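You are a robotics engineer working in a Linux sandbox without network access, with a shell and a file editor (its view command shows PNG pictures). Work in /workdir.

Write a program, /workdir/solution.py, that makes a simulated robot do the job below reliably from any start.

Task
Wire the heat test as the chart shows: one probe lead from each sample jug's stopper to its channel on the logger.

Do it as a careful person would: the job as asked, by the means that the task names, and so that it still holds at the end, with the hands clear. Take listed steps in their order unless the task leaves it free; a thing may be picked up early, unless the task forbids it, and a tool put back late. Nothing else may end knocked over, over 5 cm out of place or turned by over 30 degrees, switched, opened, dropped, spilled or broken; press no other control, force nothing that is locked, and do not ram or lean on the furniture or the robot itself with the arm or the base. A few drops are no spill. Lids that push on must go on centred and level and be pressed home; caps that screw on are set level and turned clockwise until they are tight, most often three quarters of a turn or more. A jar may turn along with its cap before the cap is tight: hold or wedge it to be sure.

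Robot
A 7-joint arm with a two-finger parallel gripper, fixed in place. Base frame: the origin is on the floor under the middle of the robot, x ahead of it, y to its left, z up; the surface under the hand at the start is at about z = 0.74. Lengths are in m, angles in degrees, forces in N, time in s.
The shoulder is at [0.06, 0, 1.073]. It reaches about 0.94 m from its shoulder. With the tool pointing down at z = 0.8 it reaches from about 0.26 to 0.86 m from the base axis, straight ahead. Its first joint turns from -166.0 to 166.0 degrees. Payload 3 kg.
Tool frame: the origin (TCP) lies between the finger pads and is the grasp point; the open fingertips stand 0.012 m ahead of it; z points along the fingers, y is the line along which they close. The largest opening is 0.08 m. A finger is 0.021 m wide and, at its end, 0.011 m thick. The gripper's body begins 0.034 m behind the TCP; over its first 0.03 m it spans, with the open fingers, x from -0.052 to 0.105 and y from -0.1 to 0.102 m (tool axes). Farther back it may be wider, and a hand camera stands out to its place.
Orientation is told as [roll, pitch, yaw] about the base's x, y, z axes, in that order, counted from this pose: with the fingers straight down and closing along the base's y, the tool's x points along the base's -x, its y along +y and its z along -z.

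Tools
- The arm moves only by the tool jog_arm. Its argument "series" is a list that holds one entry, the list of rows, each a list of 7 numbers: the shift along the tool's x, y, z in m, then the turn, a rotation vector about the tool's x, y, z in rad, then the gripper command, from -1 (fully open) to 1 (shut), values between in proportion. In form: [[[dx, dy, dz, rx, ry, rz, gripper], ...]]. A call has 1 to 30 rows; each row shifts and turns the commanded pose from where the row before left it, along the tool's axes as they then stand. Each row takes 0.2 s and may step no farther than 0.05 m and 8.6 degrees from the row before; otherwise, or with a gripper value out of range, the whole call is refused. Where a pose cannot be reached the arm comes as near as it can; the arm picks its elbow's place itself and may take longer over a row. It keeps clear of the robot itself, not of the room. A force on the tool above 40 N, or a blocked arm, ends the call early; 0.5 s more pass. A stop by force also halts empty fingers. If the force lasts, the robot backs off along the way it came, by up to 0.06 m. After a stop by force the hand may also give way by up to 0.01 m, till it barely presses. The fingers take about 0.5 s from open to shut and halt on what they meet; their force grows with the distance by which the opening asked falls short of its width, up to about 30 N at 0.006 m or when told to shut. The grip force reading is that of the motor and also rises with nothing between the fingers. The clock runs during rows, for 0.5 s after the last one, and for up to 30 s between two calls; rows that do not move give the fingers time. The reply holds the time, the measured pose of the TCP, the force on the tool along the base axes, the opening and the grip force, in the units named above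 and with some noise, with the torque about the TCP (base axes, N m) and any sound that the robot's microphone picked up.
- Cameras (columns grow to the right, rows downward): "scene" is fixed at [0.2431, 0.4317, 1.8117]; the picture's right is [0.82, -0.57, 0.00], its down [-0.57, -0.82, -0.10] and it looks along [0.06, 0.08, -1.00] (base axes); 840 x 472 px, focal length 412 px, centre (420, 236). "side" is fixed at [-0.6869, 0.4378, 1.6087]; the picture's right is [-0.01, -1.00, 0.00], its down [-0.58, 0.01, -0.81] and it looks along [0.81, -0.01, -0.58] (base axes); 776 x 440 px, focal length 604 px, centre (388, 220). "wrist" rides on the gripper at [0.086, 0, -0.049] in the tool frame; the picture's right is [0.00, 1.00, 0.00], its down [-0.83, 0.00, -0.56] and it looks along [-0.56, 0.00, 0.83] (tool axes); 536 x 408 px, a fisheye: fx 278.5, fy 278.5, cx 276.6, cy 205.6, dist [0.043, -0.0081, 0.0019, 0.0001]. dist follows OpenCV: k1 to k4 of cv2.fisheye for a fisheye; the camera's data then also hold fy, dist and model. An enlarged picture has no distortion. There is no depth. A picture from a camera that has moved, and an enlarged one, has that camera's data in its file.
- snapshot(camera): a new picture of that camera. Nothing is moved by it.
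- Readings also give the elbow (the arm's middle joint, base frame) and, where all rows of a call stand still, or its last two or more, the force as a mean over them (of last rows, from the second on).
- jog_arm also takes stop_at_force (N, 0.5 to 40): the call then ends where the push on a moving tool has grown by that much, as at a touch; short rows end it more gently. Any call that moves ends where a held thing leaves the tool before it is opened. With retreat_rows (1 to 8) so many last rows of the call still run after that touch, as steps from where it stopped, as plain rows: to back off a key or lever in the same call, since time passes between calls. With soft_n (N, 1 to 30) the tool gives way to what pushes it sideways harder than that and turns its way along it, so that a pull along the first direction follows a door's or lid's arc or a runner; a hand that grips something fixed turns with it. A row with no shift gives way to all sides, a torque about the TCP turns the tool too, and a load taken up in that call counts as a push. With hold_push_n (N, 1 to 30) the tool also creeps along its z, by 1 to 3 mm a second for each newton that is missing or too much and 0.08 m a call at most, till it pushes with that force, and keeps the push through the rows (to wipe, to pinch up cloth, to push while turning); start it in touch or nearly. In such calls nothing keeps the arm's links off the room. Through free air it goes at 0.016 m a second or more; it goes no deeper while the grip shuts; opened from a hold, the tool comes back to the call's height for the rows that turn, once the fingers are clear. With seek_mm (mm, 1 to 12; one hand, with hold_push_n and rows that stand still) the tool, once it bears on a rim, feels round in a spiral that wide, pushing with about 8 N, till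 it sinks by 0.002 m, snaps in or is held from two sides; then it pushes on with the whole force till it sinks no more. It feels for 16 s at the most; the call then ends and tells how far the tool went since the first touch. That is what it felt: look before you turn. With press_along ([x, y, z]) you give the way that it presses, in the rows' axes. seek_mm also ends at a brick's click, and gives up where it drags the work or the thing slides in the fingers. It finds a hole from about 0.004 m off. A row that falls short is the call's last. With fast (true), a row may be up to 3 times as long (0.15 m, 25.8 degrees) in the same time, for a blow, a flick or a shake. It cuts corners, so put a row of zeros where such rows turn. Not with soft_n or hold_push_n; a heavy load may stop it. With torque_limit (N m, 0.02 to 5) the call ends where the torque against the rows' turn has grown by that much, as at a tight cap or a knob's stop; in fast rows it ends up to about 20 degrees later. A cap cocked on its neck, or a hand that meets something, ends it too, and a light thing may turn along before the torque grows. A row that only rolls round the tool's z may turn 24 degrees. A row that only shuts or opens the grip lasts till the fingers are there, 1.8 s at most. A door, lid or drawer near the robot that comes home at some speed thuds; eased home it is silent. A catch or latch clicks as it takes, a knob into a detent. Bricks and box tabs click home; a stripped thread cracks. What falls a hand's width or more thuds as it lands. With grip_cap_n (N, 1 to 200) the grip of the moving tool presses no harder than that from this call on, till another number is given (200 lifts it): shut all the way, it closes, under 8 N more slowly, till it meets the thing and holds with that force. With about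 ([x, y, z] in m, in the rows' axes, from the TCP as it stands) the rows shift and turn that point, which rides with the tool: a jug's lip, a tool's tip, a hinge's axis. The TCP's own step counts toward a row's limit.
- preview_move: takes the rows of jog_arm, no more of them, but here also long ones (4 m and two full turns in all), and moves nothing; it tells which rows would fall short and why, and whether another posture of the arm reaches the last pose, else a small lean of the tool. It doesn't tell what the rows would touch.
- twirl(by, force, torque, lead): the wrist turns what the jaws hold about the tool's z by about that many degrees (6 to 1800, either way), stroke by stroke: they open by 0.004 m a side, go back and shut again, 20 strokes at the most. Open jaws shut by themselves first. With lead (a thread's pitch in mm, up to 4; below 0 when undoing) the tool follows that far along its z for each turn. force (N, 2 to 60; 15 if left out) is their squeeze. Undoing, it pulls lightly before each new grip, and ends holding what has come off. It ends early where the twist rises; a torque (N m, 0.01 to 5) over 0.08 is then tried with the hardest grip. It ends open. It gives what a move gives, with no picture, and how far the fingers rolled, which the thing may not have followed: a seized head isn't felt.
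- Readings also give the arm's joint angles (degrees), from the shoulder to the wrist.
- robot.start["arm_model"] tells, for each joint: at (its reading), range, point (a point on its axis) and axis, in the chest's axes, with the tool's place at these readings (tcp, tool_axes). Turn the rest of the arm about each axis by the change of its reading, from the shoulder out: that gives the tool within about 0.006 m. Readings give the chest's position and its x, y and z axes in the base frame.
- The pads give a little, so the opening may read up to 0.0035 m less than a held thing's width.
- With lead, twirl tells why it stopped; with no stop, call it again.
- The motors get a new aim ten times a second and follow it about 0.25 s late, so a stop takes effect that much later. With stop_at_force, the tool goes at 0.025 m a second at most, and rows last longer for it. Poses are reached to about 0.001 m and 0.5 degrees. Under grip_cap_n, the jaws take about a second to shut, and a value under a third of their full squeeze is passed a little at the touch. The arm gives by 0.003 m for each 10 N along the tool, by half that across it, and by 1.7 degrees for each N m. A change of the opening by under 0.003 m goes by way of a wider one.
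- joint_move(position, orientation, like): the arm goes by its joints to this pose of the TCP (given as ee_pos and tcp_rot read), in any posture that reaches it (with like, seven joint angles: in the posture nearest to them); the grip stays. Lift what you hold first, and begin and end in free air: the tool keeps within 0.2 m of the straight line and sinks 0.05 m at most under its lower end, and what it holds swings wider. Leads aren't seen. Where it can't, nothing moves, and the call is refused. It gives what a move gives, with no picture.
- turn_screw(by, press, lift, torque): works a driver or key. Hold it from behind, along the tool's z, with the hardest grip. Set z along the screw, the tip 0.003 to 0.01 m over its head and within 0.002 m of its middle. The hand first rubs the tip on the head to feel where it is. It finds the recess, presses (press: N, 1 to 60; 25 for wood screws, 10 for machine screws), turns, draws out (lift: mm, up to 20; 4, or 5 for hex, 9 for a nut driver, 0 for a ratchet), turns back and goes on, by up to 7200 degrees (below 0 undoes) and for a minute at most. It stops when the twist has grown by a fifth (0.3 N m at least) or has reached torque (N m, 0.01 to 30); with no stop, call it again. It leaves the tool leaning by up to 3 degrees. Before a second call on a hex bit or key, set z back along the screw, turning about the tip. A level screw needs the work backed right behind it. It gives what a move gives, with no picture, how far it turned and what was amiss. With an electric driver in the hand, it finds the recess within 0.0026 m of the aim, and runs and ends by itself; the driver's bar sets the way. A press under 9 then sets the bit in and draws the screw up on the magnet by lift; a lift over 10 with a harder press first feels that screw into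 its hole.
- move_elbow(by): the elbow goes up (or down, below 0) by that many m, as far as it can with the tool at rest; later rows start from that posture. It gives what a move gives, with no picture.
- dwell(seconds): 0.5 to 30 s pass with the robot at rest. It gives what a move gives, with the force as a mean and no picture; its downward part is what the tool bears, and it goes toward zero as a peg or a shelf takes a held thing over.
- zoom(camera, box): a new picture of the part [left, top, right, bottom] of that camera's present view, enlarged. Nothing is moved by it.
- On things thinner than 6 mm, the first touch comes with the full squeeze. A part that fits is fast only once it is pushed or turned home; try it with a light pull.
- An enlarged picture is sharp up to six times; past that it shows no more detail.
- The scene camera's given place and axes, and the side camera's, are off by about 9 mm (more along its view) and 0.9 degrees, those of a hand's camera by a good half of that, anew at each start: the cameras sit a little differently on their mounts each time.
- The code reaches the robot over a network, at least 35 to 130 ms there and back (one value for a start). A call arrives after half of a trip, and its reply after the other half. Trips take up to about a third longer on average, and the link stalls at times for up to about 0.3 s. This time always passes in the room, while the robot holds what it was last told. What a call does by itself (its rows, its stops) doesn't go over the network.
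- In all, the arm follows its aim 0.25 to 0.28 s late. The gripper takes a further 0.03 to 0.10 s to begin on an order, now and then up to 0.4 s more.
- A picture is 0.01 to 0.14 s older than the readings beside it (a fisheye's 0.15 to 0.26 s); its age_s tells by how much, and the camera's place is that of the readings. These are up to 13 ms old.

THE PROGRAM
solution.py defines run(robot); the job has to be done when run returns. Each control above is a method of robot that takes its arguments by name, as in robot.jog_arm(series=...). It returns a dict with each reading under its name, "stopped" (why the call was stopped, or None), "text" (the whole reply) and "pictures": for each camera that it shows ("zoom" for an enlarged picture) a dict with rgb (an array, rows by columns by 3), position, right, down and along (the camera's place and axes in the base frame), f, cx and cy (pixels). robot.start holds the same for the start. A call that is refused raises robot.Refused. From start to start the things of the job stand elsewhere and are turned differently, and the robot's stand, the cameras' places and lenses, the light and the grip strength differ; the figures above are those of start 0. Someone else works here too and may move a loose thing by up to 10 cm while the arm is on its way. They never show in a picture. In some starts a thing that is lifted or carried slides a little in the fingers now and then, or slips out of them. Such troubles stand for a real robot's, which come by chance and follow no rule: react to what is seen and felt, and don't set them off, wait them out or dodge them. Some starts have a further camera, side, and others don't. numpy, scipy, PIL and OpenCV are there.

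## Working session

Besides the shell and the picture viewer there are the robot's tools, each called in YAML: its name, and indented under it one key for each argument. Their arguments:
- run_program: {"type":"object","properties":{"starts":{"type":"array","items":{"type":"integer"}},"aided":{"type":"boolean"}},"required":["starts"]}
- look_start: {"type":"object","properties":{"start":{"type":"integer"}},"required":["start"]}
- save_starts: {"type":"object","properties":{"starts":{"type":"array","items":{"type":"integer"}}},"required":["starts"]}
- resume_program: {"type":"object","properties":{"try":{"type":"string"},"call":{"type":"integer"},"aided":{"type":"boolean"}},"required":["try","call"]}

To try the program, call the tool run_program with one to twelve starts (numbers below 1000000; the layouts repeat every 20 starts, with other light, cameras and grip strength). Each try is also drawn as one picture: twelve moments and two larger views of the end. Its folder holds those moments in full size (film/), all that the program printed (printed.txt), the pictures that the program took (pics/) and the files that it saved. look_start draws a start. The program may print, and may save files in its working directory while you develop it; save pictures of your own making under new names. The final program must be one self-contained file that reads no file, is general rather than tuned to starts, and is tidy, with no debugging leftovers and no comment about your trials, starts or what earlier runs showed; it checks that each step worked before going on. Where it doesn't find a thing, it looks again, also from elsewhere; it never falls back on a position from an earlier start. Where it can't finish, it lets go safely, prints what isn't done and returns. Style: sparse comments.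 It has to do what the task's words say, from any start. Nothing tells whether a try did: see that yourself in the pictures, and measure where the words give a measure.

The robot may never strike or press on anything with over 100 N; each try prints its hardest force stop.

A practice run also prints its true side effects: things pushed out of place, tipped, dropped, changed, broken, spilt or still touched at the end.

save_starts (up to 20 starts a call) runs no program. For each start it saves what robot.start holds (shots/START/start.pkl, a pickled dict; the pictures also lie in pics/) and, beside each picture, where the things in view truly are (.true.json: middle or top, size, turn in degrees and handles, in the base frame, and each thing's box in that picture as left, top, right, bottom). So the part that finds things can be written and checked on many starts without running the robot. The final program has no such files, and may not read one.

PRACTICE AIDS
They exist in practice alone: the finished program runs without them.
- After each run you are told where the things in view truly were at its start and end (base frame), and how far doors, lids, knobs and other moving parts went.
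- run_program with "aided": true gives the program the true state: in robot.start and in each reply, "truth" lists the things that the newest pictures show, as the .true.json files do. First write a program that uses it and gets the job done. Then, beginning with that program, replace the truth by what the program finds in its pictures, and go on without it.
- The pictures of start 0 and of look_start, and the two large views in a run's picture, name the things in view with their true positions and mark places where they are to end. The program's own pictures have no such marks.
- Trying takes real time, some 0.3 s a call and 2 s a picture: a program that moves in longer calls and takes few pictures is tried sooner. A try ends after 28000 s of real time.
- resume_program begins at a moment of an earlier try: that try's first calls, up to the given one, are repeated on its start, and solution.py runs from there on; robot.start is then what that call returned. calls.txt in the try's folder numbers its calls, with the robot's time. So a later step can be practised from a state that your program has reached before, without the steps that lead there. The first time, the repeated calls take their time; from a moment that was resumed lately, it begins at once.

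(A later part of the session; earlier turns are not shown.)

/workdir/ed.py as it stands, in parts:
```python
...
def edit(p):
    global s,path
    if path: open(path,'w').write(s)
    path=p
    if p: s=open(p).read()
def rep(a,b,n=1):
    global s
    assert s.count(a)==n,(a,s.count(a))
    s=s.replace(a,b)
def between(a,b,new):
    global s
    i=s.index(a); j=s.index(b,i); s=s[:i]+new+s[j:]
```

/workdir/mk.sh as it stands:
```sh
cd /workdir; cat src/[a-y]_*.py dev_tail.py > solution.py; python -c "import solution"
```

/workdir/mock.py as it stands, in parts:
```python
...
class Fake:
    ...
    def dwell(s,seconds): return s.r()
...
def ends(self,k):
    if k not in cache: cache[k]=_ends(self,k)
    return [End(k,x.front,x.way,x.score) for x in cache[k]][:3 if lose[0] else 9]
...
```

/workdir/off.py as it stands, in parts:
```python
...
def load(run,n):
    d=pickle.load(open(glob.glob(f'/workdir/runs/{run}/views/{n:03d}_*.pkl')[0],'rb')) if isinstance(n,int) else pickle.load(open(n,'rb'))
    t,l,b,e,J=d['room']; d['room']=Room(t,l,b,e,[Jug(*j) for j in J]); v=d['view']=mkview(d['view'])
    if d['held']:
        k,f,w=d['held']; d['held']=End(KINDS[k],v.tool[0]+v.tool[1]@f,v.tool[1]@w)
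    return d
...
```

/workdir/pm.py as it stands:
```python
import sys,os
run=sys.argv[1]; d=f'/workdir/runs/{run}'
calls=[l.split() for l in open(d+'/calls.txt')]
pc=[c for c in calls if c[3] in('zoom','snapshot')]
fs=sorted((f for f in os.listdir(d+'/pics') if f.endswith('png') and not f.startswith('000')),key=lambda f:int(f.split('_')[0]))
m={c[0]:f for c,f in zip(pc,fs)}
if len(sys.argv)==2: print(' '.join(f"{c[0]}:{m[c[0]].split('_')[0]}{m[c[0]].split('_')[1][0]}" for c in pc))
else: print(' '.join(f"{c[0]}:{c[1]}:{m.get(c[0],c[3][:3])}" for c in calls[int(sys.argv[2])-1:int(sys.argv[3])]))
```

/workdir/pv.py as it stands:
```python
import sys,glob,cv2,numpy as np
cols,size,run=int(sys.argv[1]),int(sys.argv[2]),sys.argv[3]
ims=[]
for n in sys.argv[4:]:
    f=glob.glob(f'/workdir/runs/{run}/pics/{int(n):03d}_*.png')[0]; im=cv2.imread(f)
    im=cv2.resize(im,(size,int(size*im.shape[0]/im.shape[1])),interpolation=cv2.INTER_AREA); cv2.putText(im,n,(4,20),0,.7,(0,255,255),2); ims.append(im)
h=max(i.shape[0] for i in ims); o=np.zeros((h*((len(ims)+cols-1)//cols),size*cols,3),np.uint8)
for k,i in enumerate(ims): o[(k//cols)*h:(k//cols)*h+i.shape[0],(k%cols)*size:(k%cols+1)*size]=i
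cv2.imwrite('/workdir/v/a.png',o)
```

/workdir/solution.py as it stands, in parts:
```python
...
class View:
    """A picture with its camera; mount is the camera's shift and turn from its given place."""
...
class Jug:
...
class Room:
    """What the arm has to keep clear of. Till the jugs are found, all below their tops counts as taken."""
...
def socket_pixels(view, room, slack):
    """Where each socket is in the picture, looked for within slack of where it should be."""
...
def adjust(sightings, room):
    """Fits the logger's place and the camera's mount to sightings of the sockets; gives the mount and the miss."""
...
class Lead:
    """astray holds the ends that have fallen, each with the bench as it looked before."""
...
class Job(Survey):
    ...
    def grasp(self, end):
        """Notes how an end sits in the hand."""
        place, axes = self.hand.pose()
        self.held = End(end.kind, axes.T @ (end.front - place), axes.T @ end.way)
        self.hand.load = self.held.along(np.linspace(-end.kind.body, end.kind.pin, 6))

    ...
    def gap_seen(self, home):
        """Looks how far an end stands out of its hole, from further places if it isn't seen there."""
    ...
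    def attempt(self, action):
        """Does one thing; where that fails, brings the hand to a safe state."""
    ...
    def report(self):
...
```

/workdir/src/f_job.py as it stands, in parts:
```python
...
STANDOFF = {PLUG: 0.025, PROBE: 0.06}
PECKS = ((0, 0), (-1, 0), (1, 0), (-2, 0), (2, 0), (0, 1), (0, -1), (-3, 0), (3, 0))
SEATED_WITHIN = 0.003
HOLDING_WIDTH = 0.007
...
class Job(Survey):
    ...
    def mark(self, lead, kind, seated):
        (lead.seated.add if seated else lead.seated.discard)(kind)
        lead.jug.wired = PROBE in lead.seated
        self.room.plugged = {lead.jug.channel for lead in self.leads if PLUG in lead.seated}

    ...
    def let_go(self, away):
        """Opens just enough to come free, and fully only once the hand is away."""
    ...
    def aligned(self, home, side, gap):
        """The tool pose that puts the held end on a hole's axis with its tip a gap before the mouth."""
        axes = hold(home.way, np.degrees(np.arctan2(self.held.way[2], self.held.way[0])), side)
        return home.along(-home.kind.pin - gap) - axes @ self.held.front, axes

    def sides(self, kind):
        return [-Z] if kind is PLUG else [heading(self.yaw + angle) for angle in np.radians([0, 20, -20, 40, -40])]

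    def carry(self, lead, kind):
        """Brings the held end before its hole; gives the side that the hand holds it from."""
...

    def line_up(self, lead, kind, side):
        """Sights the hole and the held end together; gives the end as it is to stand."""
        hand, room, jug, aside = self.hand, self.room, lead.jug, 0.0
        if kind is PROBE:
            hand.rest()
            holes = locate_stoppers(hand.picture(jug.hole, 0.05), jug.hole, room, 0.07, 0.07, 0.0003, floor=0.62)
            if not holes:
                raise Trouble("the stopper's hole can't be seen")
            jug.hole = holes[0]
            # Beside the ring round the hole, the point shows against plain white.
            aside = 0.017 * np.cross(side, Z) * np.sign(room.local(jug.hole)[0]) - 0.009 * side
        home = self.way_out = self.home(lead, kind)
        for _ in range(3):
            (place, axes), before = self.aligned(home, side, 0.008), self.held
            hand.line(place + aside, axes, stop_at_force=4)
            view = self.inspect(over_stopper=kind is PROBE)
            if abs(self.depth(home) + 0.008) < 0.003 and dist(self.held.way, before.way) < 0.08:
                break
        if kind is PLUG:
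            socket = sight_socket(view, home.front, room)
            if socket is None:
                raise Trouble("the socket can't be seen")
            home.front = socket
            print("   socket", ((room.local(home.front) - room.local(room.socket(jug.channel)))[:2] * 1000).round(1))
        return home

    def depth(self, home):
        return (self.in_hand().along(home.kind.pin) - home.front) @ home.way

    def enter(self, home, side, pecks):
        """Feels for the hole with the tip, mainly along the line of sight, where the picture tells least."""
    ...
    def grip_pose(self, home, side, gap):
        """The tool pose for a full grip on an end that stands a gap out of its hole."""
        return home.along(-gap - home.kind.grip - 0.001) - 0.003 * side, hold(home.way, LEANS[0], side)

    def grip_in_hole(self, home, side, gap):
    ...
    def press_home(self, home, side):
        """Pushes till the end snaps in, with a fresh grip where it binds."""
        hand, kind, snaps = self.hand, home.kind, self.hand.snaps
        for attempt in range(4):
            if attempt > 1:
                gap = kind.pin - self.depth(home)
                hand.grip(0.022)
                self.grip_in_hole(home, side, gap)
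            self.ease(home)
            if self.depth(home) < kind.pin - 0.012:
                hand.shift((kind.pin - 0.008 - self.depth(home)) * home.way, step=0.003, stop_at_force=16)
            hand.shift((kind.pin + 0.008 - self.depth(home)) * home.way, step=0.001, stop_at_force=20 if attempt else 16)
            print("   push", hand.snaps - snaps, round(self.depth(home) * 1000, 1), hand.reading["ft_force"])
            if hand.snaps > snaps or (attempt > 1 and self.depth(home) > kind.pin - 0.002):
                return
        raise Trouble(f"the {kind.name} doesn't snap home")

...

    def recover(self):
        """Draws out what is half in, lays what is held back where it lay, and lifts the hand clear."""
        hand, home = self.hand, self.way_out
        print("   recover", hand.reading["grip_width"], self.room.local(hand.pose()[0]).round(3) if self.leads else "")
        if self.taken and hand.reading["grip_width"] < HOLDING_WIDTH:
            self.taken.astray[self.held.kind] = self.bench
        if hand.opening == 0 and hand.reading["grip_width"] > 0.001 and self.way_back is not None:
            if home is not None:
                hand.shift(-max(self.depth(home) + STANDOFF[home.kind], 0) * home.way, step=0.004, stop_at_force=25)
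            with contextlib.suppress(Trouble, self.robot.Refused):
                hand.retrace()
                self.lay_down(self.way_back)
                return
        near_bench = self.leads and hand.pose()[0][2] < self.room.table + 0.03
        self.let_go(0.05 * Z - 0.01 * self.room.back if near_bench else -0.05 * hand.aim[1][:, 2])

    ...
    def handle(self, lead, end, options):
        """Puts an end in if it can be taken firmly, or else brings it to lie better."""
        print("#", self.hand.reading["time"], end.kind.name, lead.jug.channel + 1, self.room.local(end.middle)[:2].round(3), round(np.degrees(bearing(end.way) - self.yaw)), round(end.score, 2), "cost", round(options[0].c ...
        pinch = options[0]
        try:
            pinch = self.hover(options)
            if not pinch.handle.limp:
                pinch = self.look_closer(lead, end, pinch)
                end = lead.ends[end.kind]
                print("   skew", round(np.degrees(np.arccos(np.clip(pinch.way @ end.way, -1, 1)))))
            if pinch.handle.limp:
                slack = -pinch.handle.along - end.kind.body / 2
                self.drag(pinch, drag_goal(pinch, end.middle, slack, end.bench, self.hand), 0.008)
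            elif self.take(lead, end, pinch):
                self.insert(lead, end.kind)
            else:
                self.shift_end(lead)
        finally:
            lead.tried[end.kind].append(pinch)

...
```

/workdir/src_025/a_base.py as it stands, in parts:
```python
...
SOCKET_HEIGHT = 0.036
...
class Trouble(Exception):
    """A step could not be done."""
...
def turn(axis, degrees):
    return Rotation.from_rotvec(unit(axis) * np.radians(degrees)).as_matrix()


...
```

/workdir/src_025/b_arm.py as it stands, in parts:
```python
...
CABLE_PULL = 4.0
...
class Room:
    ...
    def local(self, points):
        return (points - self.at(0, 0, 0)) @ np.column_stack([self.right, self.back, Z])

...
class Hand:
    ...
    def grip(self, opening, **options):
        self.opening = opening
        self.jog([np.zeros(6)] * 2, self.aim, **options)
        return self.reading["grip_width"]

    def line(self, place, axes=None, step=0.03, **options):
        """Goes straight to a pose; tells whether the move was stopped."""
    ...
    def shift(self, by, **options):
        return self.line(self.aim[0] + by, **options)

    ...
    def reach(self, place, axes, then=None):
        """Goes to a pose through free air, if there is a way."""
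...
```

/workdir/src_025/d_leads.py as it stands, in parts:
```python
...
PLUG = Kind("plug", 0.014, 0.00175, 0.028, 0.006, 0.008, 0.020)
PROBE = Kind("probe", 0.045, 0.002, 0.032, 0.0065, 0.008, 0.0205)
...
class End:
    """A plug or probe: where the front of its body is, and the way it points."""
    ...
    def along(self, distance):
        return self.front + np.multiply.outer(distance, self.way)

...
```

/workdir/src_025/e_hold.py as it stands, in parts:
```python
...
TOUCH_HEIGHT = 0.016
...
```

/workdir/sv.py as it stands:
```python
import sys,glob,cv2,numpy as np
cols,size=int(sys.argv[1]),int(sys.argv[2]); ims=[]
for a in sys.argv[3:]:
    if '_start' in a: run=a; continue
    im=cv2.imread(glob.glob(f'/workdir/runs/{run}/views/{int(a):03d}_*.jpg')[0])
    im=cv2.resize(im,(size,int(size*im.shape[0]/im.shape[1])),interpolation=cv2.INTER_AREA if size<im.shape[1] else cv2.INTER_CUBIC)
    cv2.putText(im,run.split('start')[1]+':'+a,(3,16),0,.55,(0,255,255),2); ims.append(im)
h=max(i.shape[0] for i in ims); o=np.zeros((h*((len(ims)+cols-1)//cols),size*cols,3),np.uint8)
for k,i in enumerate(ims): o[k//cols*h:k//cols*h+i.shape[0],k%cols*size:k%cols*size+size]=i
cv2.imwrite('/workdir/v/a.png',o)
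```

View /workdir/v/a.png

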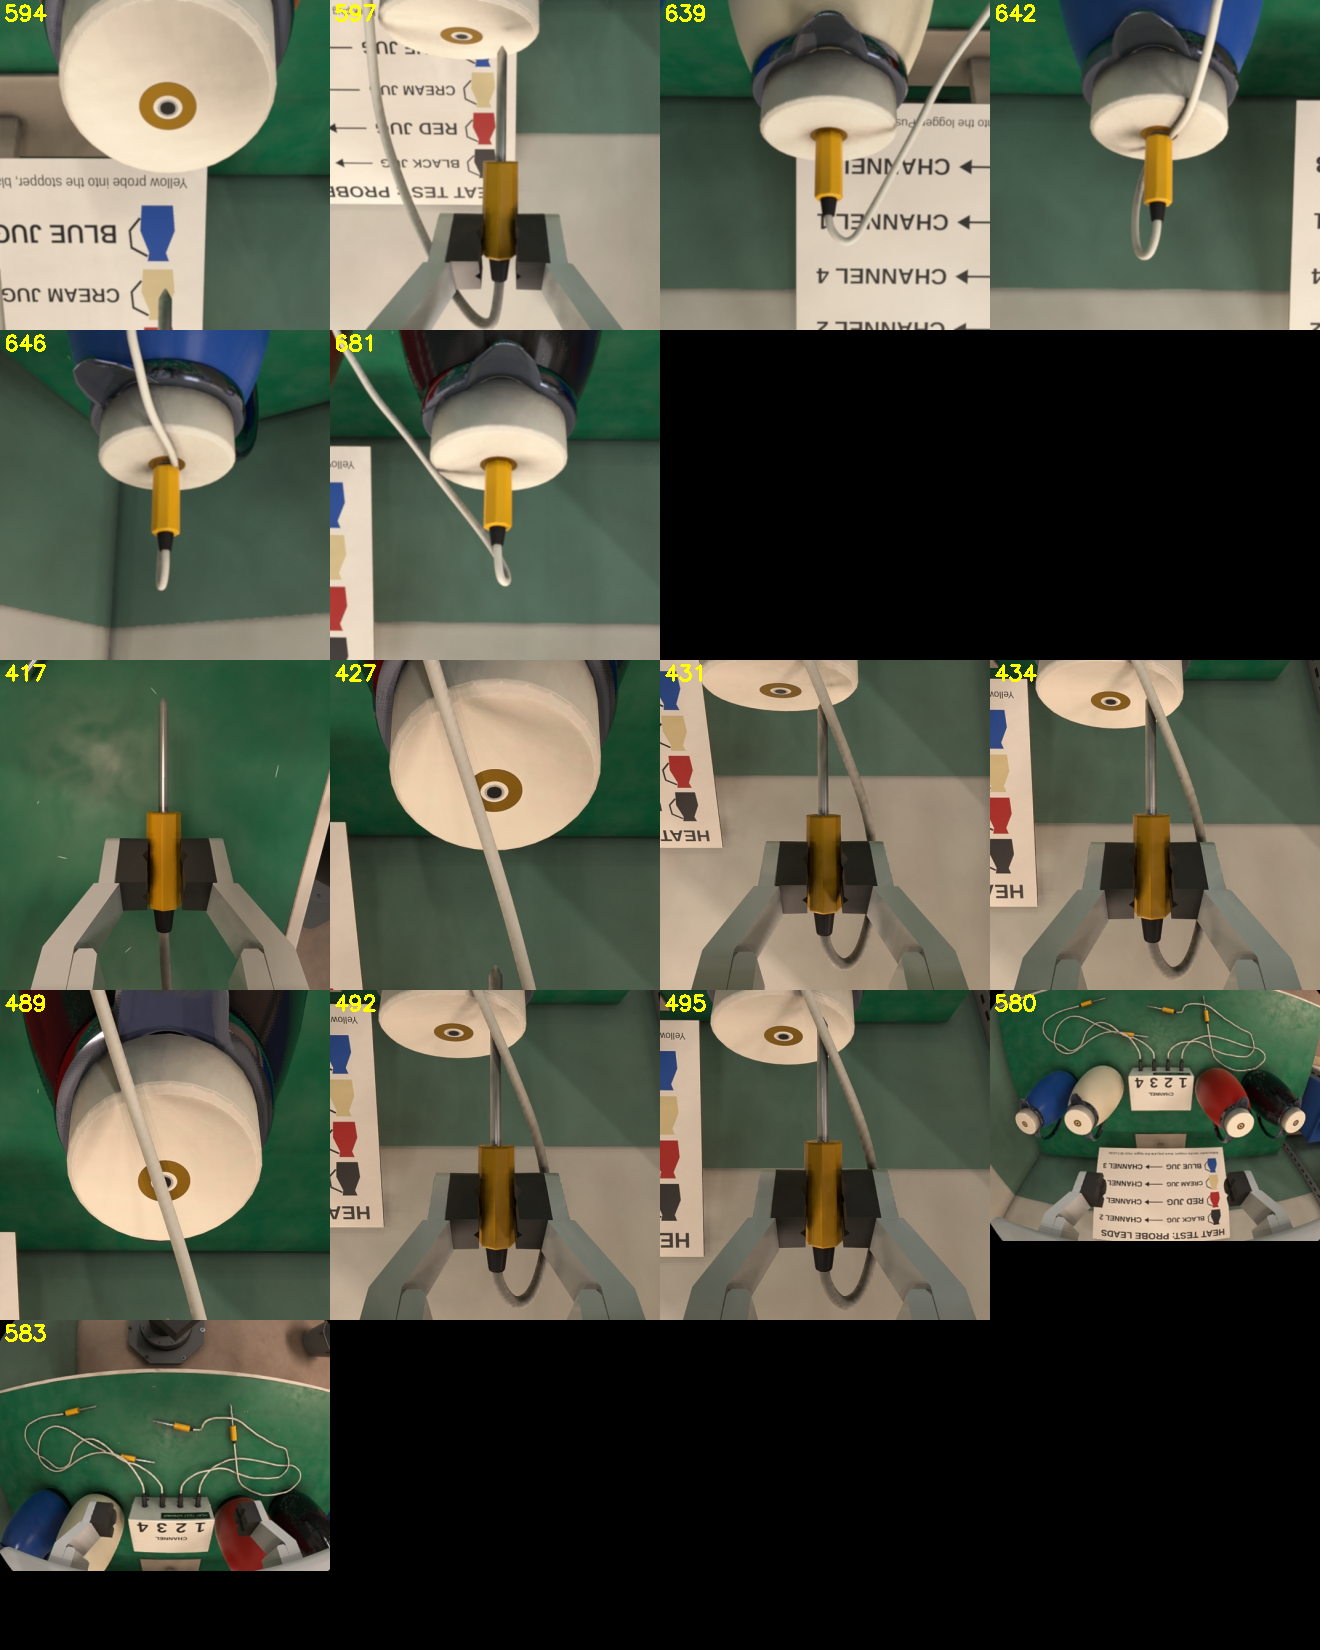

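```bash
cd /workdir && python pm.py 026_start74 282 316; python pm.py 026_start80 591 612; python pv.py 3 500 026_start80 642 646 692 && cp v/a.png v/b.png && ls runs/022_start40/views | grep gap_seen | tr '\n' ' '; sed -n '269,275p;299,304p;322,338p' runs/022_start40/log.txt | grep -E "\[|seat" | tr '\n' ' '
```

```text
282:422.6:323_zoom.png 283:423.6:jog 284:424.6:dwe 285:425.4:jog 286:426.5:dwe 287:427.2:jog 288:428.3:dwe 289:431.3:jog 290:432.6:dwe 291:433.4:jog 292:434.8:dwe 293:438.2:jog 294:439.6:dwe 295:442.2:jog 296:444.2:jog 297:445.2:jog 298:446.0:jog 299:447.0:dwe 300:447.8:jog 301:448.9:dwe 302:449.6:jog 303:450.7:dwe 304:451.5:jog 305:452.5:dwe 306:454.3:jog 307:455.3:jog 308:456.7:dwe 309:459.1:jog 310:460.3:jog 311:463.7:jog 312:465.1:jog 313:467.1:joi 314:468.9:joi 315:470.8:joi 316:472.6:joi
591:895.8:646_zoom.png 592:897.0:jog 593:899.2:joi 594:901.3:joi 595:904.9:jog 596:905.6:jog 597:906.7:dwe 598:908.5:jog 599:909.4:jog 600:910.8:dwe 601:913.9:jog 602:915.2:dwe 603:918.2:jog 604:920.0:jog 605:923.4:jog 606:924.9:jog 607:927.5:jog 608:928.5:jog 609:931.1:joi 610:933.1:joi 611:934.2:dwe 612:934.3:668_zoom.png
064_gap_seen.jpg 064_gap_seen.pkl 065_gap_seen.jpg 065_gap_seen.pkl 066_gap_seen.jpg 066_gap_seen.pkl 067_gap_seen.jpg 067_gap_seen.pkl 068_gap_seen.jpg 068_gap_seen.pkl 069_gap_seen.jpg 069_gap_seen.pkl 070_gap_seen.jpg 070_gap_seen.pkl 071_gap_seen.jpg 071_gap_seen.pkl 072_gap_seen.jpg 072_gap_seen.pkl 073_gap_seen.jpg 073_gap_seen.pkl 074_gap_seen.jpg 074_gap_seen.pkl 075_gap_seen.jpg 075_gap_seen.pkl 076_gap_seen.jpg 076_gap_seen.pkl 077_gap_seen.jpg 077_gap_seen.pkl 078_gap_seen.jpg 078_gap_seen.pkl 079_gap_seen.jpg 079_gap_seen.pkl 080_gap_seen.jpg 080_gap_seen.pkl 081_gap_seen.jpg 081_gap_seen.pkl 082_gap_seen.jpg 082_gap_seen.pkl 083_gap_seen.jpg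 083_gap_seen.pkl 084_gap_seen.jpg 084_gap_seen.pkl 085_gap_seen.jpg 085_gap_seen.pkl 086_gap_seen.jpg 086_gap_seen.pkl 087_gap_seen.jpg 087_gap_seen.pkl 088_gap_seen.jpg 088_gap_seen.pkl 089_gap_seen.jpg 089_gap_seen.pkl 090_gap_seen.jpg 090_gap_seen.pkl 091_gap_seen.jpg 091_gap_seen.pkl 092_gap_seen.jpg 092_gap_seen.pkl    seat probe 0.8 0.98 1.0     [72 gap_seen]    seat probe 3.8 1.0 1.0     [73 gap_seen]    seat probe 3.8 1.0 1.0    ease [ 2.6 -0.   0. ]    seat probe 0.6 0.97 1.0     [82 gap_seen]    seat probe 3.6 0.99 1.0     [83 gap_seen]    seat probe 3.4 0.93 1.0     [88 gap_seen]    seat plug 0.0 0.35 1.0     [89 gap_seen]    seat probe 0.6 0.99 1.0     [90 gap_seen]    seat probe 0.4 0.96 1.0     [91 gap_seen]    seat probe 0.6 0.99 1.0     [92 gap_seen]    seat probe 0.2 0.99 1.0 
```

```bash
cd /workdir && python sv.py 3 500 022_start40 72 82 92 && python -c "
import cv2,numpy as np
a,b=cv2.imread('/workdir/v/b.png'),cv2.imread('/workdir/v/a.png')
cv2.imwrite('/workdir/v/a.png',np.vstack([a[80:420],b[80:420]]))" && echo ok
```

```text
ok
```

View /workdir/v/a.png

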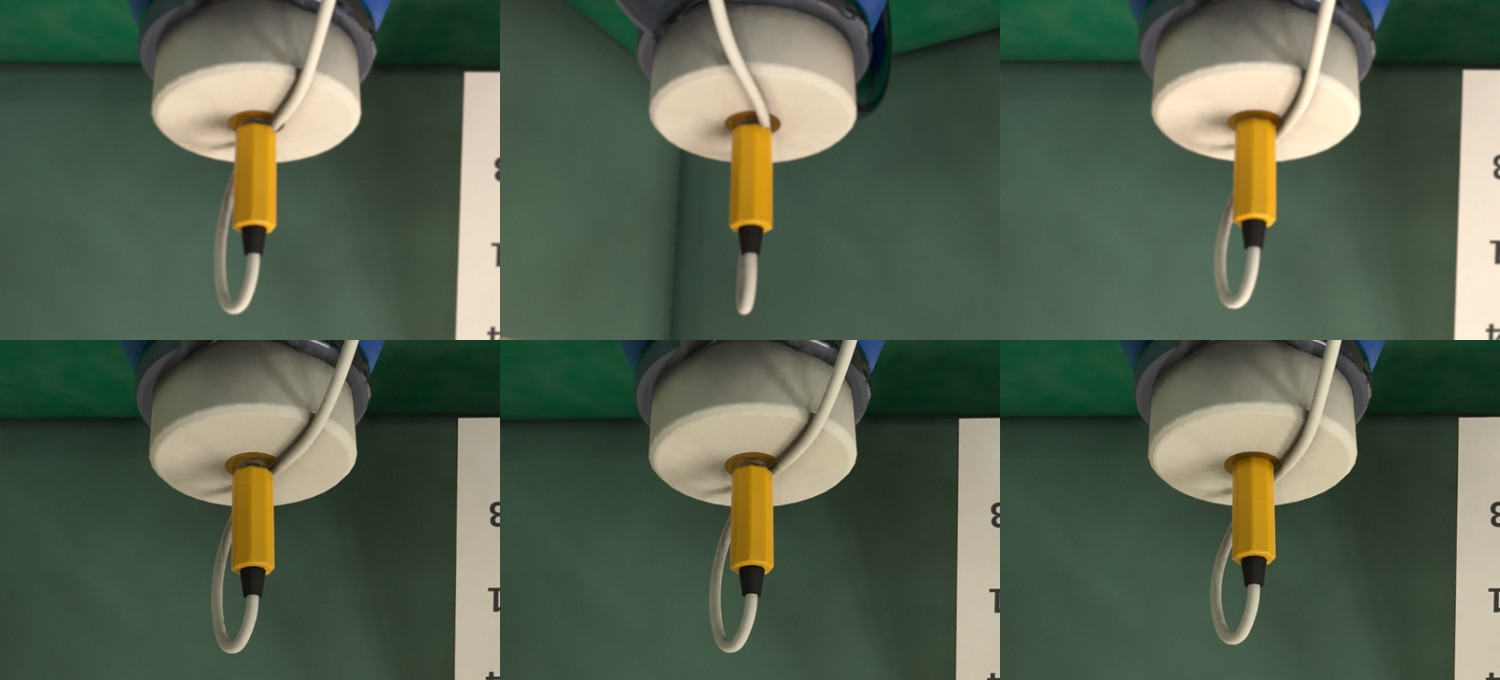

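```bash
cd /workdir && cp -r src src_026 && python - <<'E'
from ed import *
edit('src/f_job.py')
rep('SEATED_WITHIN = 0.003','SEATED_WITHIN = 0.0022')
rep('def line_up(self, lead, kind, side):','def line_up(self, lead, kind, side, outward):')
rep('aside = 0.017 * np.cross(side, Z) * np.sign(room.local(jug.hole)[0]) - 0.009 * side','aside = 0.017 * outward * np.cross(side, Z) * np.sign(room.local(jug.hole)[0]) - 0.009 * side')
rep('"""Pushes till the end snaps in, with a fresh grip where it binds."""','"""Pushes till the end snaps in, with a fresh grip where it binds; tells whether it went home."""')
between('''            if hand.snaps > snaps or (attempt > 1''','''    def recover(self):''','''            if hand.snaps > snaps or (kind is PROBE and attempt > 1 and self.depth(home) > kind.pin - 0.002):
                return True
        return False

    def draw_out(self, home):
        self.hand.shift(-max(self.depth(home) + STANDOFF[home.kind], 0) * home.way, step=0.004, stop_at_force=25)

    def shed(self, home, side):
        """Backs a plug off and dips its tip, so that a cable that lies across it slides off; returns from above."""
        (near, axes), far = self.aligned(home, side, STANDOFF[PLUG]), self.aligned(home, side, 0.11)[0]
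        dipped = turn(np.cross(Z, home.way), 50) @ axes
        print("   shed")
        for pose in ((far + 0.012 * Z, dipped), (far + 0.06 * Z, axes), (near + 0.05 * Z, axes), (near, axes)):
            self.hand.line(*pose, stop_at_force=CABLE_PULL)

    def leave(self, lead, kind):
        self.mark(lead, kind, True)
        self.let_go(-0.07 * self.hand.aim[1][:, 2])

    def insert(self, lead, kind, side):
        for pecks, outward in ((PECKS[:5], 1), (PECKS, -1), (PECKS[:5], 1)):
            home = self.line_up(lead, kind, side, outward)
            if self.enter(home, side, pecks) and self.press_home(home, side):
                self.leave(lead, kind)
                return
            self.draw_out(home)
            if kind is PLUG:
                self.shed(home, side)
        raise Trouble(f"the {kind.name} doesn't go home")

    def replug(self, lead, home, side):
        """Draws out a plug that won't go home, and puts it in anew."""
        self.mark(lead, PLUG, False)
        lying = lead.ends[PLUG] = End(PLUG, home.along(-0.1) + (PLUG.radius - SOCKET_HEIGHT) * Z, home.way)
        self.taken, self.way_out = lead, home
        self.way_back = lying.along(-PLUG.grip) + (TOUCH_HEIGHT - PLUG.radius) * Z
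        self.draw_out(home)
        self.shed(home, side)
        self.insert(lead, PLUG, side)

    def reseat(self, lead, kind, gap):
        """Takes hold of an end that stands out of its hole, and presses it home."""
        hand, home = self.hand, self.home(lead, kind)
        hand.grip(0.024)
        for side in self.sides(kind):
            place, axes = self.grip_pose(home, side, gap)
            if hand.reach(place - 0.06 * axes[:, 2], axes, place):
                self.grip_in_hole(home, side, gap)
                if self.press_home(home, side) or kind is PROBE:
                    self.leave(lead, kind)
                else:
                    self.replug(lead, home, side)
                return
        raise Trouble(f"the arm can't get at the {kind.name}")

''')
rep('''                hand.shift(-max(self.depth(home) + STANDOFF[home.kind], 0) * home.way, step=0.004, stop_at_force=25)
            with''','''                self.draw_out(home)
            with''')
rep('self.insert(lead, end.kind)','self.insert(lead, end.kind, self.carry(lead, end.kind))')
edit(None)
E
sh mk.sh && cat lg2.sh && timeout 500 python mock.py 3 5 | cut -c1-900
```

```text
sh lg.sh $1 | sed -E 's/(closed [0-9.]+) \[[^]]*\]/\1/; s/down \[[-0-9. ]* ([-0-9.]+) *\]/down \1/; s/; seat .*//; s/(fit \[[^]]*\]) [^;]*;/\1;/g; s/(push [0-9] [0-9.]+) \[[^]]*\]/\1/g; s/; ease \[[^]]*\]//g; s/peck //g'
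```

```bash
cd /workdir && (nohup python mock.py 3 5 > m1.txt 2>&1 &)
```

```text
(no output)
```

run_program:
  starts: [74]

```text
start 74: the program ran to its end; ended at 1017 s after 658 calls; force stops 0; side effects: none; picture: runs/027_start74/film.png
truly, at the start (base frame, m): probe lead middle [0.065, 0.631, 0.742]; temperature probe middle [0.16, 0.45, 0.746], turned -146.0 degrees; jack plug middle [0.193, 0.495, 0.746], turned 66.0 degrees; probe lead middle [0.153, 0.665, 0.742]; temperature probe middle [0.259, 0.499, 0.746], turned -155.0 degrees; jack plug middle [0.297, 0.539, 0.746], turned 155.0 degrees; probe lead middle [0.561, 0.229, 0.742]; temperature probe middle [0.366, 0.291, 0.746], turned -117.0 degrees; jack plug middle [0.404, 0.331, 0.746], turned 162.0 degrees; probe lead middle [0.538, 0.316, 0.743]; temperature probe middle [0.384, 0.43, 0.746], turned -126.0 degrees; jack plug middle [0.426, 0.465, 0.746], turned -140.0 degrees
truly, at the end (base frame, m): probe lead middle [0.237, 0.729, 0.842]; temperature probe middle [0.189, 0.848, 0.982], turned -128.0 degrees; jack plug middle [0.367, 0.579, 0.776], turned -48.0 degrees; probe lead middle [0.434, 0.476, 0.838]; temperature probe middle [0.548, 0.478, 0.982], turned -150.0 degrees; jack plug middle [0.339, 0.607, 0.776], turned 137.0 degrees; probe lead middle [0.526, 0.395, 0.837]; temperature probe middle [0.65, 0.35, 0.982], turned 39.0 degrees; jack plug middle [0.395, 0.551, 0.776], turned -42.0 degrees; probe lead middle [0.29, 0.607, 0.838]; temperature probe middle [0.291, 0.73, 0.982], turned 55.0 degrees; jack plug middle [0.423, 0.523, 0.776], turned -44.0 degrees; sample jug middle [0.304, 0.743, 0.862], turned -135.0 degrees; sample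 jug middle [0.561, 0.491, 0.862], turned -135.0 degrees
Not yet: the lead has slipped out of the fingers.
Not yet: the fingers missed the lead.
All leads are wired as the chart shows.
```

```bash
cd /workdir; cat m1.txt | cut -c1-900; grep -cE "shed" runs/027_start74/log.txt; grep -E "^#|push|shed|Not yet" runs/027_start74/log.txt | cut -c1-70 | head -40; python pm.py 026_start74 263 282; cat runs/026_start74/pics/323_zoom.json
```

```text
{'#': 33, 'refit': 25, 'skew': 24, 'pinch': 16, 'down': 30, 'closed': 29, 'tow': 99, 'laid at': 5, 'moved plug': 5, "Not yet: the arm can't get at the lead.": 3, 'recover': 10, 'pinch firm': 14, 'socket': 4, 'peck': 8, 'ease': 9, 'heard snap': 10, 'push': 9, 'drag': 11, 'Not yet: the fingers missed the lead.': 3, "Not yet: the hand can't get down to the bench.": 1, "Not yet: the stopper's hole can't be seen.": 1, 'Not yet: the end sits badly in the fingers.': 2, 'seat plug': 7, 'seat probe': 6, 'All leads are wired as the chart shows.': 1} 571
0
# 64.4 plug 1 [-0.044 -0.088] -107 0.76 cost 0.9
   push 1 13.6 [-0.8, -1.1, 0.2]
# 139.7 plug 4 [ 0.105 -0.049] 104 0.73 cost 3.2
Not yet: the lead has slipped out of the fingers.
# 189.2 plug 4 [ 0.1   -0.057] 126 0.72 cost 2.6
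# 241.5 plug 2 [-0.086 -0.193] -99 0.76 cost -0.2
   push 1 13.5 [-2.8, 0.3, -1.1]
# 317.8 plug 3 [ 0.185 -0.16 ] 110 0.72 cost 0.0
   push 1 13.5 [-0.8, 0.0, 0.1]
# 414.7 plug 4 [ 0.035 -0.127] 93 0.76 cost -0.2
   push 1 14.1 [-0.3, 0.3, -0.8]
# 500.4 probe 2 [-0.094 -0.245] -99 0.76 cost -0.2
   push 1 44.9 [0.6, -2.1, 16.7]
# 597.0 probe 3 [ 0.202 -0.212] 97 0.69 cost -0.2
   push 1 44.4 [-0.9, -1.7, 2.1]
# 689.5 probe 1 [-0.058 -0.137] -107 0.76 cost 0.0
   push 1 44.4 [0.2, -0.7, 0.6]
# 788.1 probe 4 [ 0.108 -0.101] 86 0.64 cost 4.3
Not yet: the fingers missed the lead.
# 836.4 probe 4 [ 0.108 -0.101] 86 0.65 cost 4.5
# 889.2 probe 4 [ 0.158 -0.176] 46 0.71 cost -0.3
   push 1 44.5 [-1.7, -1.3, 2.8]
263:374.4:302_zoom.png 264:383.1:jog 265:384.7:jog 266:386.7:jog 267:388.8:jog 268:391.2:jog 269:393.8:jog 270:396.6:jog 271:399.4:jog 272:402.4:jog 273:405.1:jog 274:406.1:joi 275:408.9:jog 276:411.6:jog 277:414.4:jog 278:417.3:jog 279:420.2:jog 280:421.5:jog 281:422.5:dwe 282:422.6:323_zoom.png
{"position": [0.3916, 0.5473, 0.8812], "right": [0.7098, -0.7044, 0.0001], "down": [-0.6926, -0.6981, -0.1819], "along": [0.1283, 0.129, -0.9833], "f": 473.1, "cx": 261.7, "cy": 87.3, "age_s": 0.234}
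```

save_starts:
  starts: [74]

```text
shots/74: start.pkl, pics/000_scene.true.json, pics/000_wrist.true.json, pics/000_side.true.json
```

```bash
cd /workdir && cat > t22.py <<'E'
from off import *
(t,l,b,e,J),E,a=pickle.load(open('ends.pkl','rb'))[14]
room=Room(t,l,b,e,[Jug(h) for h in J]); S=[]
for n in (6,14,19,24,27,31,36,41):
    p=json.load(open(f'runs/026_start74/pics/{n:03d}_zoom.json')); p['rgb']=cv2.imread(f'runs/026_start74/pics/{n:03d}_zoom.png')[...,::-1]
    v=View(p); S.append((v,socket_pixels(v,room,0.02)))
m,miss=adjust(S,room); print(m,miss,[len(s[1]) for s in S],room.logger,room.back)
J=sorted(J,key=lambda h:-h[1])
pickle.dump((m,room.table,room.logger,room.back,e,J),open('state74.pkl','wb'))
E
python t22.py; cat > resume_tail.py <<'E'


def _run(robot):
    import pickle
    m,t,l,b,e,J=pickle.load(open('/workdir/state74.pkl','rb')); s0=pickle.load(open('/workdir/shots/74/start.pkl','rb'))
    now=robot.start; robot.start=s0
    job=Job(robot); hand,room=job.hand,job.room
    hand.reading=robot.dwell(seconds=0.5); hand.aim=hand.pose(); hand.mount=m
    room.table,room.logger,room.back,room.edge=t,l,b,e
    room.jugs=[Jug(h,np.ones(3),c) for h,c in zip(J,(1,3,0,2))]
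    job.leads=[Lead({},j) for j in room.jugs]
    for lead in job.leads:
        for kind in (PLUG,PROBE): lead.ends[kind]=job.home(lead,kind)
    lead=job.leads[3]
    if hand.reading['grip_width']<0.02:
        for other in job.leads[:3]: job.mark(other,PLUG,True)
        hand.opening=0.0; home=job.home(lead,PLUG)
        job.grasp(End(PLUG,home.along(-PLUG.pin-0.008),home.way)); job.taken=lead
        job.insert(lead,PLUG,-Z); print('gap',job.gap_seen(home))
    else:
        for other in job.leads:
            for kind in (PLUG,PROBE): job.mark(other,kind,True)
        for _ in range(3):
            if job.attempt(job.check): break
        job.attempt(job.withdraw); job.report()
E
cat src/[a-y]_*.py dev_tail.py resume_tail.py > solution.py; python -c "import solution"; python pm.py 026_start74 640 653
```

```text
[-0.001  -0.0009 -0.0085  0.0076 -0.0026  0.0019] 0.00010825460785476005 [4, 4, 4, 4, 4, 4, 4, 4] [0.3887 0.5724 0.7759] [0.7065 0.7078 0.    ]
640:999.5:jog 641:1000.9:dwe 642:1003.6:jog 643:1008.5:jog 644:1009.7:jog 645:1013.0:jog 646:1014.8:jog 647:1017.8:joi 648:1019.6:joi 649:1021.4:joi 650:1022.6:joi 651:1023.7:dwe 652:1023.8:710_zoom.png 653:1025.1:joi
```

resume_program:
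  try: "026_start74"
  call: 281

```text
start 74: the program ran to its end; ended at 454 s after 19 calls; force stops 0; side effects: none; picture: runs/029_start74/film.png
truly, at the start (base frame, m): probe lead middle [0.065, 0.631, 0.742]; temperature probe middle [0.16, 0.45, 0.746], turned -146.0 degrees; jack plug middle [0.193, 0.495, 0.746], turned 66.0 degrees; probe lead middle [0.153, 0.665, 0.742]; temperature probe middle [0.259, 0.499, 0.746], turned -155.0 degrees; jack plug middle [0.297, 0.539, 0.746], turned 155.0 degrees; probe lead middle [0.561, 0.229, 0.742]; temperature probe middle [0.366, 0.291, 0.746], turned -117.0 degrees; jack plug middle [0.404, 0.331, 0.746], turned 162.0 degrees; probe lead middle [0.538, 0.316, 0.743]; temperature probe middle [0.384, 0.43, 0.746], turned -126.0 degrees; jack plug middle [0.426, 0.465, 0.746], turned -140.0 degrees
truly, at the end (base frame, m): probe lead middle [0.15, 0.612, 0.748]; temperature probe middle [0.16, 0.45, 0.746], turned -145.0 degrees; jack plug middle [0.367, 0.579, 0.776], turned 132.0 degrees; probe lead middle [0.163, 0.649, 0.746]; temperature probe middle [0.259, 0.499, 0.747], turned -170.0 degrees; jack plug middle [0.339, 0.607, 0.776], turned 137.0 degrees; probe lead middle [0.369, 0.456, 0.749]; temperature probe middle [0.359, 0.257, 0.747], turned 134.0 degrees; jack plug middle [0.395, 0.551, 0.776], turned 152.0 degrees; probe lead middle [0.507, 0.354, 0.743]; temperature probe middle [0.384, 0.426, 0.747], turned -83.0 degrees; jack plug middle [0.338, 0.455, 0.746], turned -77.0 degrees; sample jug middle [0.561, 0.491, 0.862], turned -135.0 degrees; sample jug middle [0.304, 0.743, 0.862], turned -135.0 degrees; sample jug middle [0.663, 0.363, 0.862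], turned -133.0 degrees; sample jug middle [0.203, 0.861, 0.862], turned -137.0 degrees
gap 1.734723475976807e-18
```

resume_program:
  try: "026_start74"
  call: 651

```text
start 74: the program ran to its end; ended at 1094 s after 58 calls; force stops 0; side effects: none; picture: runs/030_start74/film.png
truly, at the start (base frame, m): probe lead middle [0.065, 0.631, 0.742]; temperature probe middle [0.16, 0.45, 0.746], turned -146.0 degrees; jack plug middle [0.193, 0.495, 0.746], turned 66.0 degrees; probe lead middle [0.153, 0.665, 0.742]; temperature probe middle [0.259, 0.499, 0.746], turned -155.0 degrees; jack plug middle [0.297, 0.539, 0.746], turned 155.0 degrees; probe lead middle [0.561, 0.229, 0.742]; temperature probe middle [0.366, 0.291, 0.746], turned -117.0 degrees; jack plug middle [0.404, 0.331, 0.746], turned 162.0 degrees; probe lead middle [0.538, 0.316, 0.743]; temperature probe middle [0.384, 0.43, 0.746], turned -126.0 degrees; jack plug middle [0.426, 0.465, 0.746], turned -140.0 degrees
truly, at the end (base frame, m): probe lead middle [0.237, 0.728, 0.844]; temperature probe middle [0.189, 0.848, 0.982], turned -144.0 degrees; jack plug middle [0.367, 0.579, 0.776], turned 148.0 degrees; probe lead middle [0.443, 0.478, 0.839]; temperature probe middle [0.548, 0.478, 0.982], turned -143.0 degrees; jack plug middle [0.339, 0.607, 0.776], turned 137.0 degrees; probe lead middle [0.407, 0.431, 0.751]; temperature probe middle [0.351, 0.24, 0.747], turned 20.0 degrees; jack plug middle [0.395, 0.551, 0.776], turned 138.0 degrees; probe lead middle [0.506, 0.353, 0.743]; temperature probe middle [0.379, 0.422, 0.747], turned 95.0 degrees; jack plug middle [0.341, 0.429, 0.746], turned -54.0 degrees; sample jug middle [0.304, 0.743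, 0.862], turned -135.0 degrees; sample jug middle [0.561, 0.491, 0.862], turned -135.0 degrees
Not yet: a plug has come out.
Not yet: a plug has come out.
Not yet: a plug has come out.
Not done: the plug for channel 4 isn't in.
```

```bash
cd /workdir; cat runs/029_start74/log.txt | cut -c1-90; python sv.py 2 450 029_start74 0 1 && echo ok
```

```text
    [0 inspect]
   marks plug [-37.74  -1.51   0.     0.  ] [0.91 1.5  0.  ]
   socket [-0.3 -0.4]
   peck 0 0 False 4.7 [-2.6, -2.6, 0.3]
   ease [-0.5 -0.   0.4]
   heard snap
   push 1 13.9 [-3.1, 0.4, -0.8]
    [1 gap_seen]
   seat plug 0.0 0.92 1.0
gap 1.734723475976807e-18
   wall 45 cpu 3
ok
```

View /workdir/v/a.png

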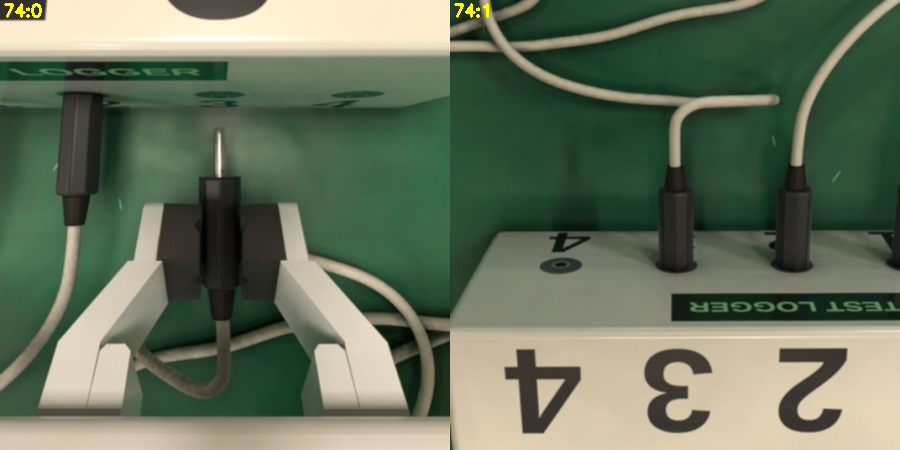

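```bash
cd /workdir && cat > force_tail.py <<'E'


_press, _gap, _n = Job.press_home, Job.gap_seen, {'p': 0, 'g': 0, 'q': 0}
def press_home(self, home, side):
    ok = _press(self, home, side)
    if ok and home.kind is PLUG:
        _n['p'] += 1
        if _n['p'] in (1, 4): print('   FORCED no snap'); return False
    if ok and home.kind is PROBE:
        _n['q'] += 1
        if _n['q'] == 2: print('   FORCED no snap'); return False
    return ok
def gap_seen(self, home):
    gap = _gap(self, home)
    if home.kind is PLUG:
        _n['g'] += 1
        if _n['g'] in (2, 6): print('   FORCED gap'); return 0.003
    return gap
Job.press_home, Job.gap_seen = press_home, gap_seen
E
cat src/[a-y]_*.py dev_tail.py force_tail.py > solution.py; python -c "import solution"
```

```text
(no output)
```

run_program:
  starts: [14,17]

```text
start 14: the program ran to its end; ended at 1187 s after 744 calls; force stops 0; side effects: none; picture: runs/031_start14/film.png
truly, at the start (base frame, m): probe lead middle [0.065, 0.631, 0.742]; temperature probe middle [0.16, 0.45, 0.746], turned -146.0 degrees; jack plug middle [0.193, 0.495, 0.746], turned 66.0 degrees; probe lead middle [0.153, 0.665, 0.742]; temperature probe middle [0.259, 0.499, 0.746], turned -155.0 degrees; jack plug middle [0.297, 0.539, 0.746], turned 155.0 degrees; probe lead middle [0.561, 0.229, 0.742]; temperature probe middle [0.366, 0.291, 0.746], turned -117.0 degrees; jack plug middle [0.404, 0.331, 0.746], turned 162.0 degrees; probe lead middle [0.538, 0.316, 0.743]; temperature probe middle [0.384, 0.43, 0.746], turned -126.0 degrees; jack plug middle [0.426, 0.465, 0.746], turned -140.0 degrees
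truly, at the end (base frame, m): probe lead middle [0.239, 0.732, 0.84]; temperature probe middle [0.189, 0.848, 0.982], turned -127.0 degrees; jack plug middle [0.367, 0.579, 0.776], turned 137.0 degrees; probe lead middle [0.424, 0.484, 0.835]; temperature probe middle [0.548, 0.477, 0.982], turned -144.0 degrees; jack plug middle [0.339, 0.607, 0.776], turned 136.0 degrees; probe lead middle [0.515, 0.424, 0.841]; temperature probe middle [0.65, 0.35, 0.982], turned 53.0 degrees; jack plug middle [0.395, 0.551, 0.776], turned -48.0 degrees; probe lead middle [0.289, 0.611, 0.835]; temperature probe middle [0.291, 0.73, 0.982], turned 55.0 degrees; jack plug middle [0.423, 0.523, 0.776], turned -46.0 degrees; sample jug middle [0.561, 0.491, 0.862], turned -135.0 degrees; sample jug middle [0.304, 0.743, 0.862], turned -135.0 degrees
Not yet: a plug had to be pressed home again.
Not yet: a plug had to be pressed home again.
All leads are wired as the chart shows.

start 17: the program ran to its end; ended at 1284 s after 863 calls; force stops 0; side effects: none; picture: runs/031_start17/film.png
truly, at the start (base frame, m): probe lead middle [0.151, 0.515, 0.741]; temperature probe middle [0.314, 0.392, 0.746], turned -120.0 degrees; jack plug middle [0.324, 0.446, 0.746], turned -120.0 degrees; probe lead middle [0.203, 0.672, 0.742]; temperature probe middle [0.356, 0.536, 0.746], turned -126.0 degrees; jack plug middle [0.371, 0.589, 0.746], turned 86.0 degrees; probe lead middle [0.601, 0.144, 0.743]; temperature probe middle [0.435, 0.268, 0.747], turned 49.0 degrees; jack plug middle [0.488, 0.284, 0.746], turned 32.0 degrees; probe lead middle [0.614, 0.17, 0.743]; temperature probe middle [0.522, 0.351, 0.746], turned 21.0 degrees; jack plug middle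 [0.576, 0.353, 0.746], turned 20.0 degrees; sample jug middle [0.458, 0.688, 0.862], turned -137.0 degrees; sample jug middle [0.317, 0.765, 0.862], turned -135.0 degrees; sample jug middle [0.703, 0.42, 0.862], turned -135.0 degrees
truly, at the end (base frame, m): probe lead middle [0.365, 0.64, 0.84]; temperature probe middle [0.304, 0.752, 0.982], turned -132.0 degrees; jack plug middle [0.508, 0.509, 0.776], turned -47.0 degrees; probe lead middle [0.561, 0.405, 0.837]; temperature probe middle [0.689, 0.407, 0.982], turned -122.0 degrees; jack plug middle [0.48, 0.537, 0.776], turned -58.0 degrees; probe lead middle [0.672, 0.349, 0.844]; temperature probe middle [0.795, 0.301, 0.982], turned 39.0 degrees; jack plug middle [0.537, 0.48, 0.776], turned -46.0 degrees; probe lead middle [0.423, 0.548, 0.846]; temperature probe middle [0.444, 0.675, 0.983], turned 36.0 degrees; jack plug middle [0.565, 0.452, 0.776], turned 135.0 degrees; sample jug middle [0.703, 0.42, 0.862], turned -135.0 degrees
Not yet: the fingers missed the lead.
Not yet: a plug had to be pressed home again.
Not yet: a plug had to be pressed home again.
All leads are wired as the chart shows.
```

```bash
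cd /workdir; for s in 14 17; do grep -E "FORCED|push|shed|Not yet|STOP|peck|STANDS|heard" runs/031_start$s/log.txt | sed -E 's/ *\[.*//; s/^ +//' | tr '\n' ';' | cut -c1-2200; echo; echo; done
```

```text
peck 0 0 False 6.4;heard snap;push 1 13.7;FORCED no snap;heard pop;shed;peck 0 0 False 6.1;heard snap;push 1 13.8;peck 0 0 False 4.1;heard snap;push 1 13.3;peck 0 0 False 6.3;heard snap;push 1 13.7;FORCED no snap;heard pop;shed;peck 0 0 False 4.2;heard snap;push 1 13.8;peck 0 0 False 4.9;heard snap;push 1 13.5;peck 0 0 False 6.7;heard snap;push 1 44.2;peck 0 0 False 6.9;heard snap;push 1 44.5;FORCED no snap;heard pop;peck 0 0 False 7.0;heard snap;push 1 44.6;peck 0 0 False 7.2;heard snap;push 1 44.4;peck 0 0 False 7.5;heard snap;push 1 43.9;FORCED gap;STANDS OUT plug 4;push 0 10.8;push 0 10.6;push 0 10.6;push 0 10.7;heard pop;shed;peck 0 0 False 4.9;heard snap;push 1 14.1;Not yet: a plug had to be pressed home again.;FORCED gap;STANDS OUT plug 3;push 0 11.5;push 0 11.5;push 0 11.6;push 0 11.5;heard pop;shed;peck 0 0 False 6.5;heard snap;push 1 14.0;Not yet: a plug had to be pressed home again.;


peck 0 0 False 5.9;heard snap;push 1 13.7;FORCED no snap;heard pop;shed;peck 0 0 True -0.4;peck -1 0 True -0.4;peck 1 0 False 4.1;push 0 8.2;heard snap;push 1 12.7;peck 0 0 False 6.7;heard snap;push 1 13.9;peck 0 0 False 5.1;heard snap;push 1 14.2;FORCED no snap;heard pop;shed;peck 0 0 False 5.5;heard snap;push 1 13.8;peck 0 0 False 6.0;heard snap;push 1 13.9;peck 0 0 False 6.6;heard snap;push 1 44.1;peck 0 0 False 6.9;heard snap;push 1 43.8;FORCED no snap;heard pop;peck 0 0 False 7.0;heard snap;push 1 44.2;peck 0 0 False 7.8;heard snap;push 1 43.0;Not yet: the fingers missed the lead.;peck 0 0 False 5.8;heard snap;push 1 44.0;FORCED gap;STANDS OUT plug 4;push 0 11.3;push 0 11.3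;push 0 11.4;push 0 11.5;heard pop;shed;peck 0 0 False 4.1;heard snap;push 1 13.9;Not yet: a plug had to be pressed home again.;FORCED gap;STANDS OUT plug 3;push 0 12.2;push 0 12.2;push 0 12.2;push 0 12.3;heard pop;shed;peck 0 0 False 4.5;heard snap;push 1 14.1;Not yet: a plug had to be pressed home again.;
```

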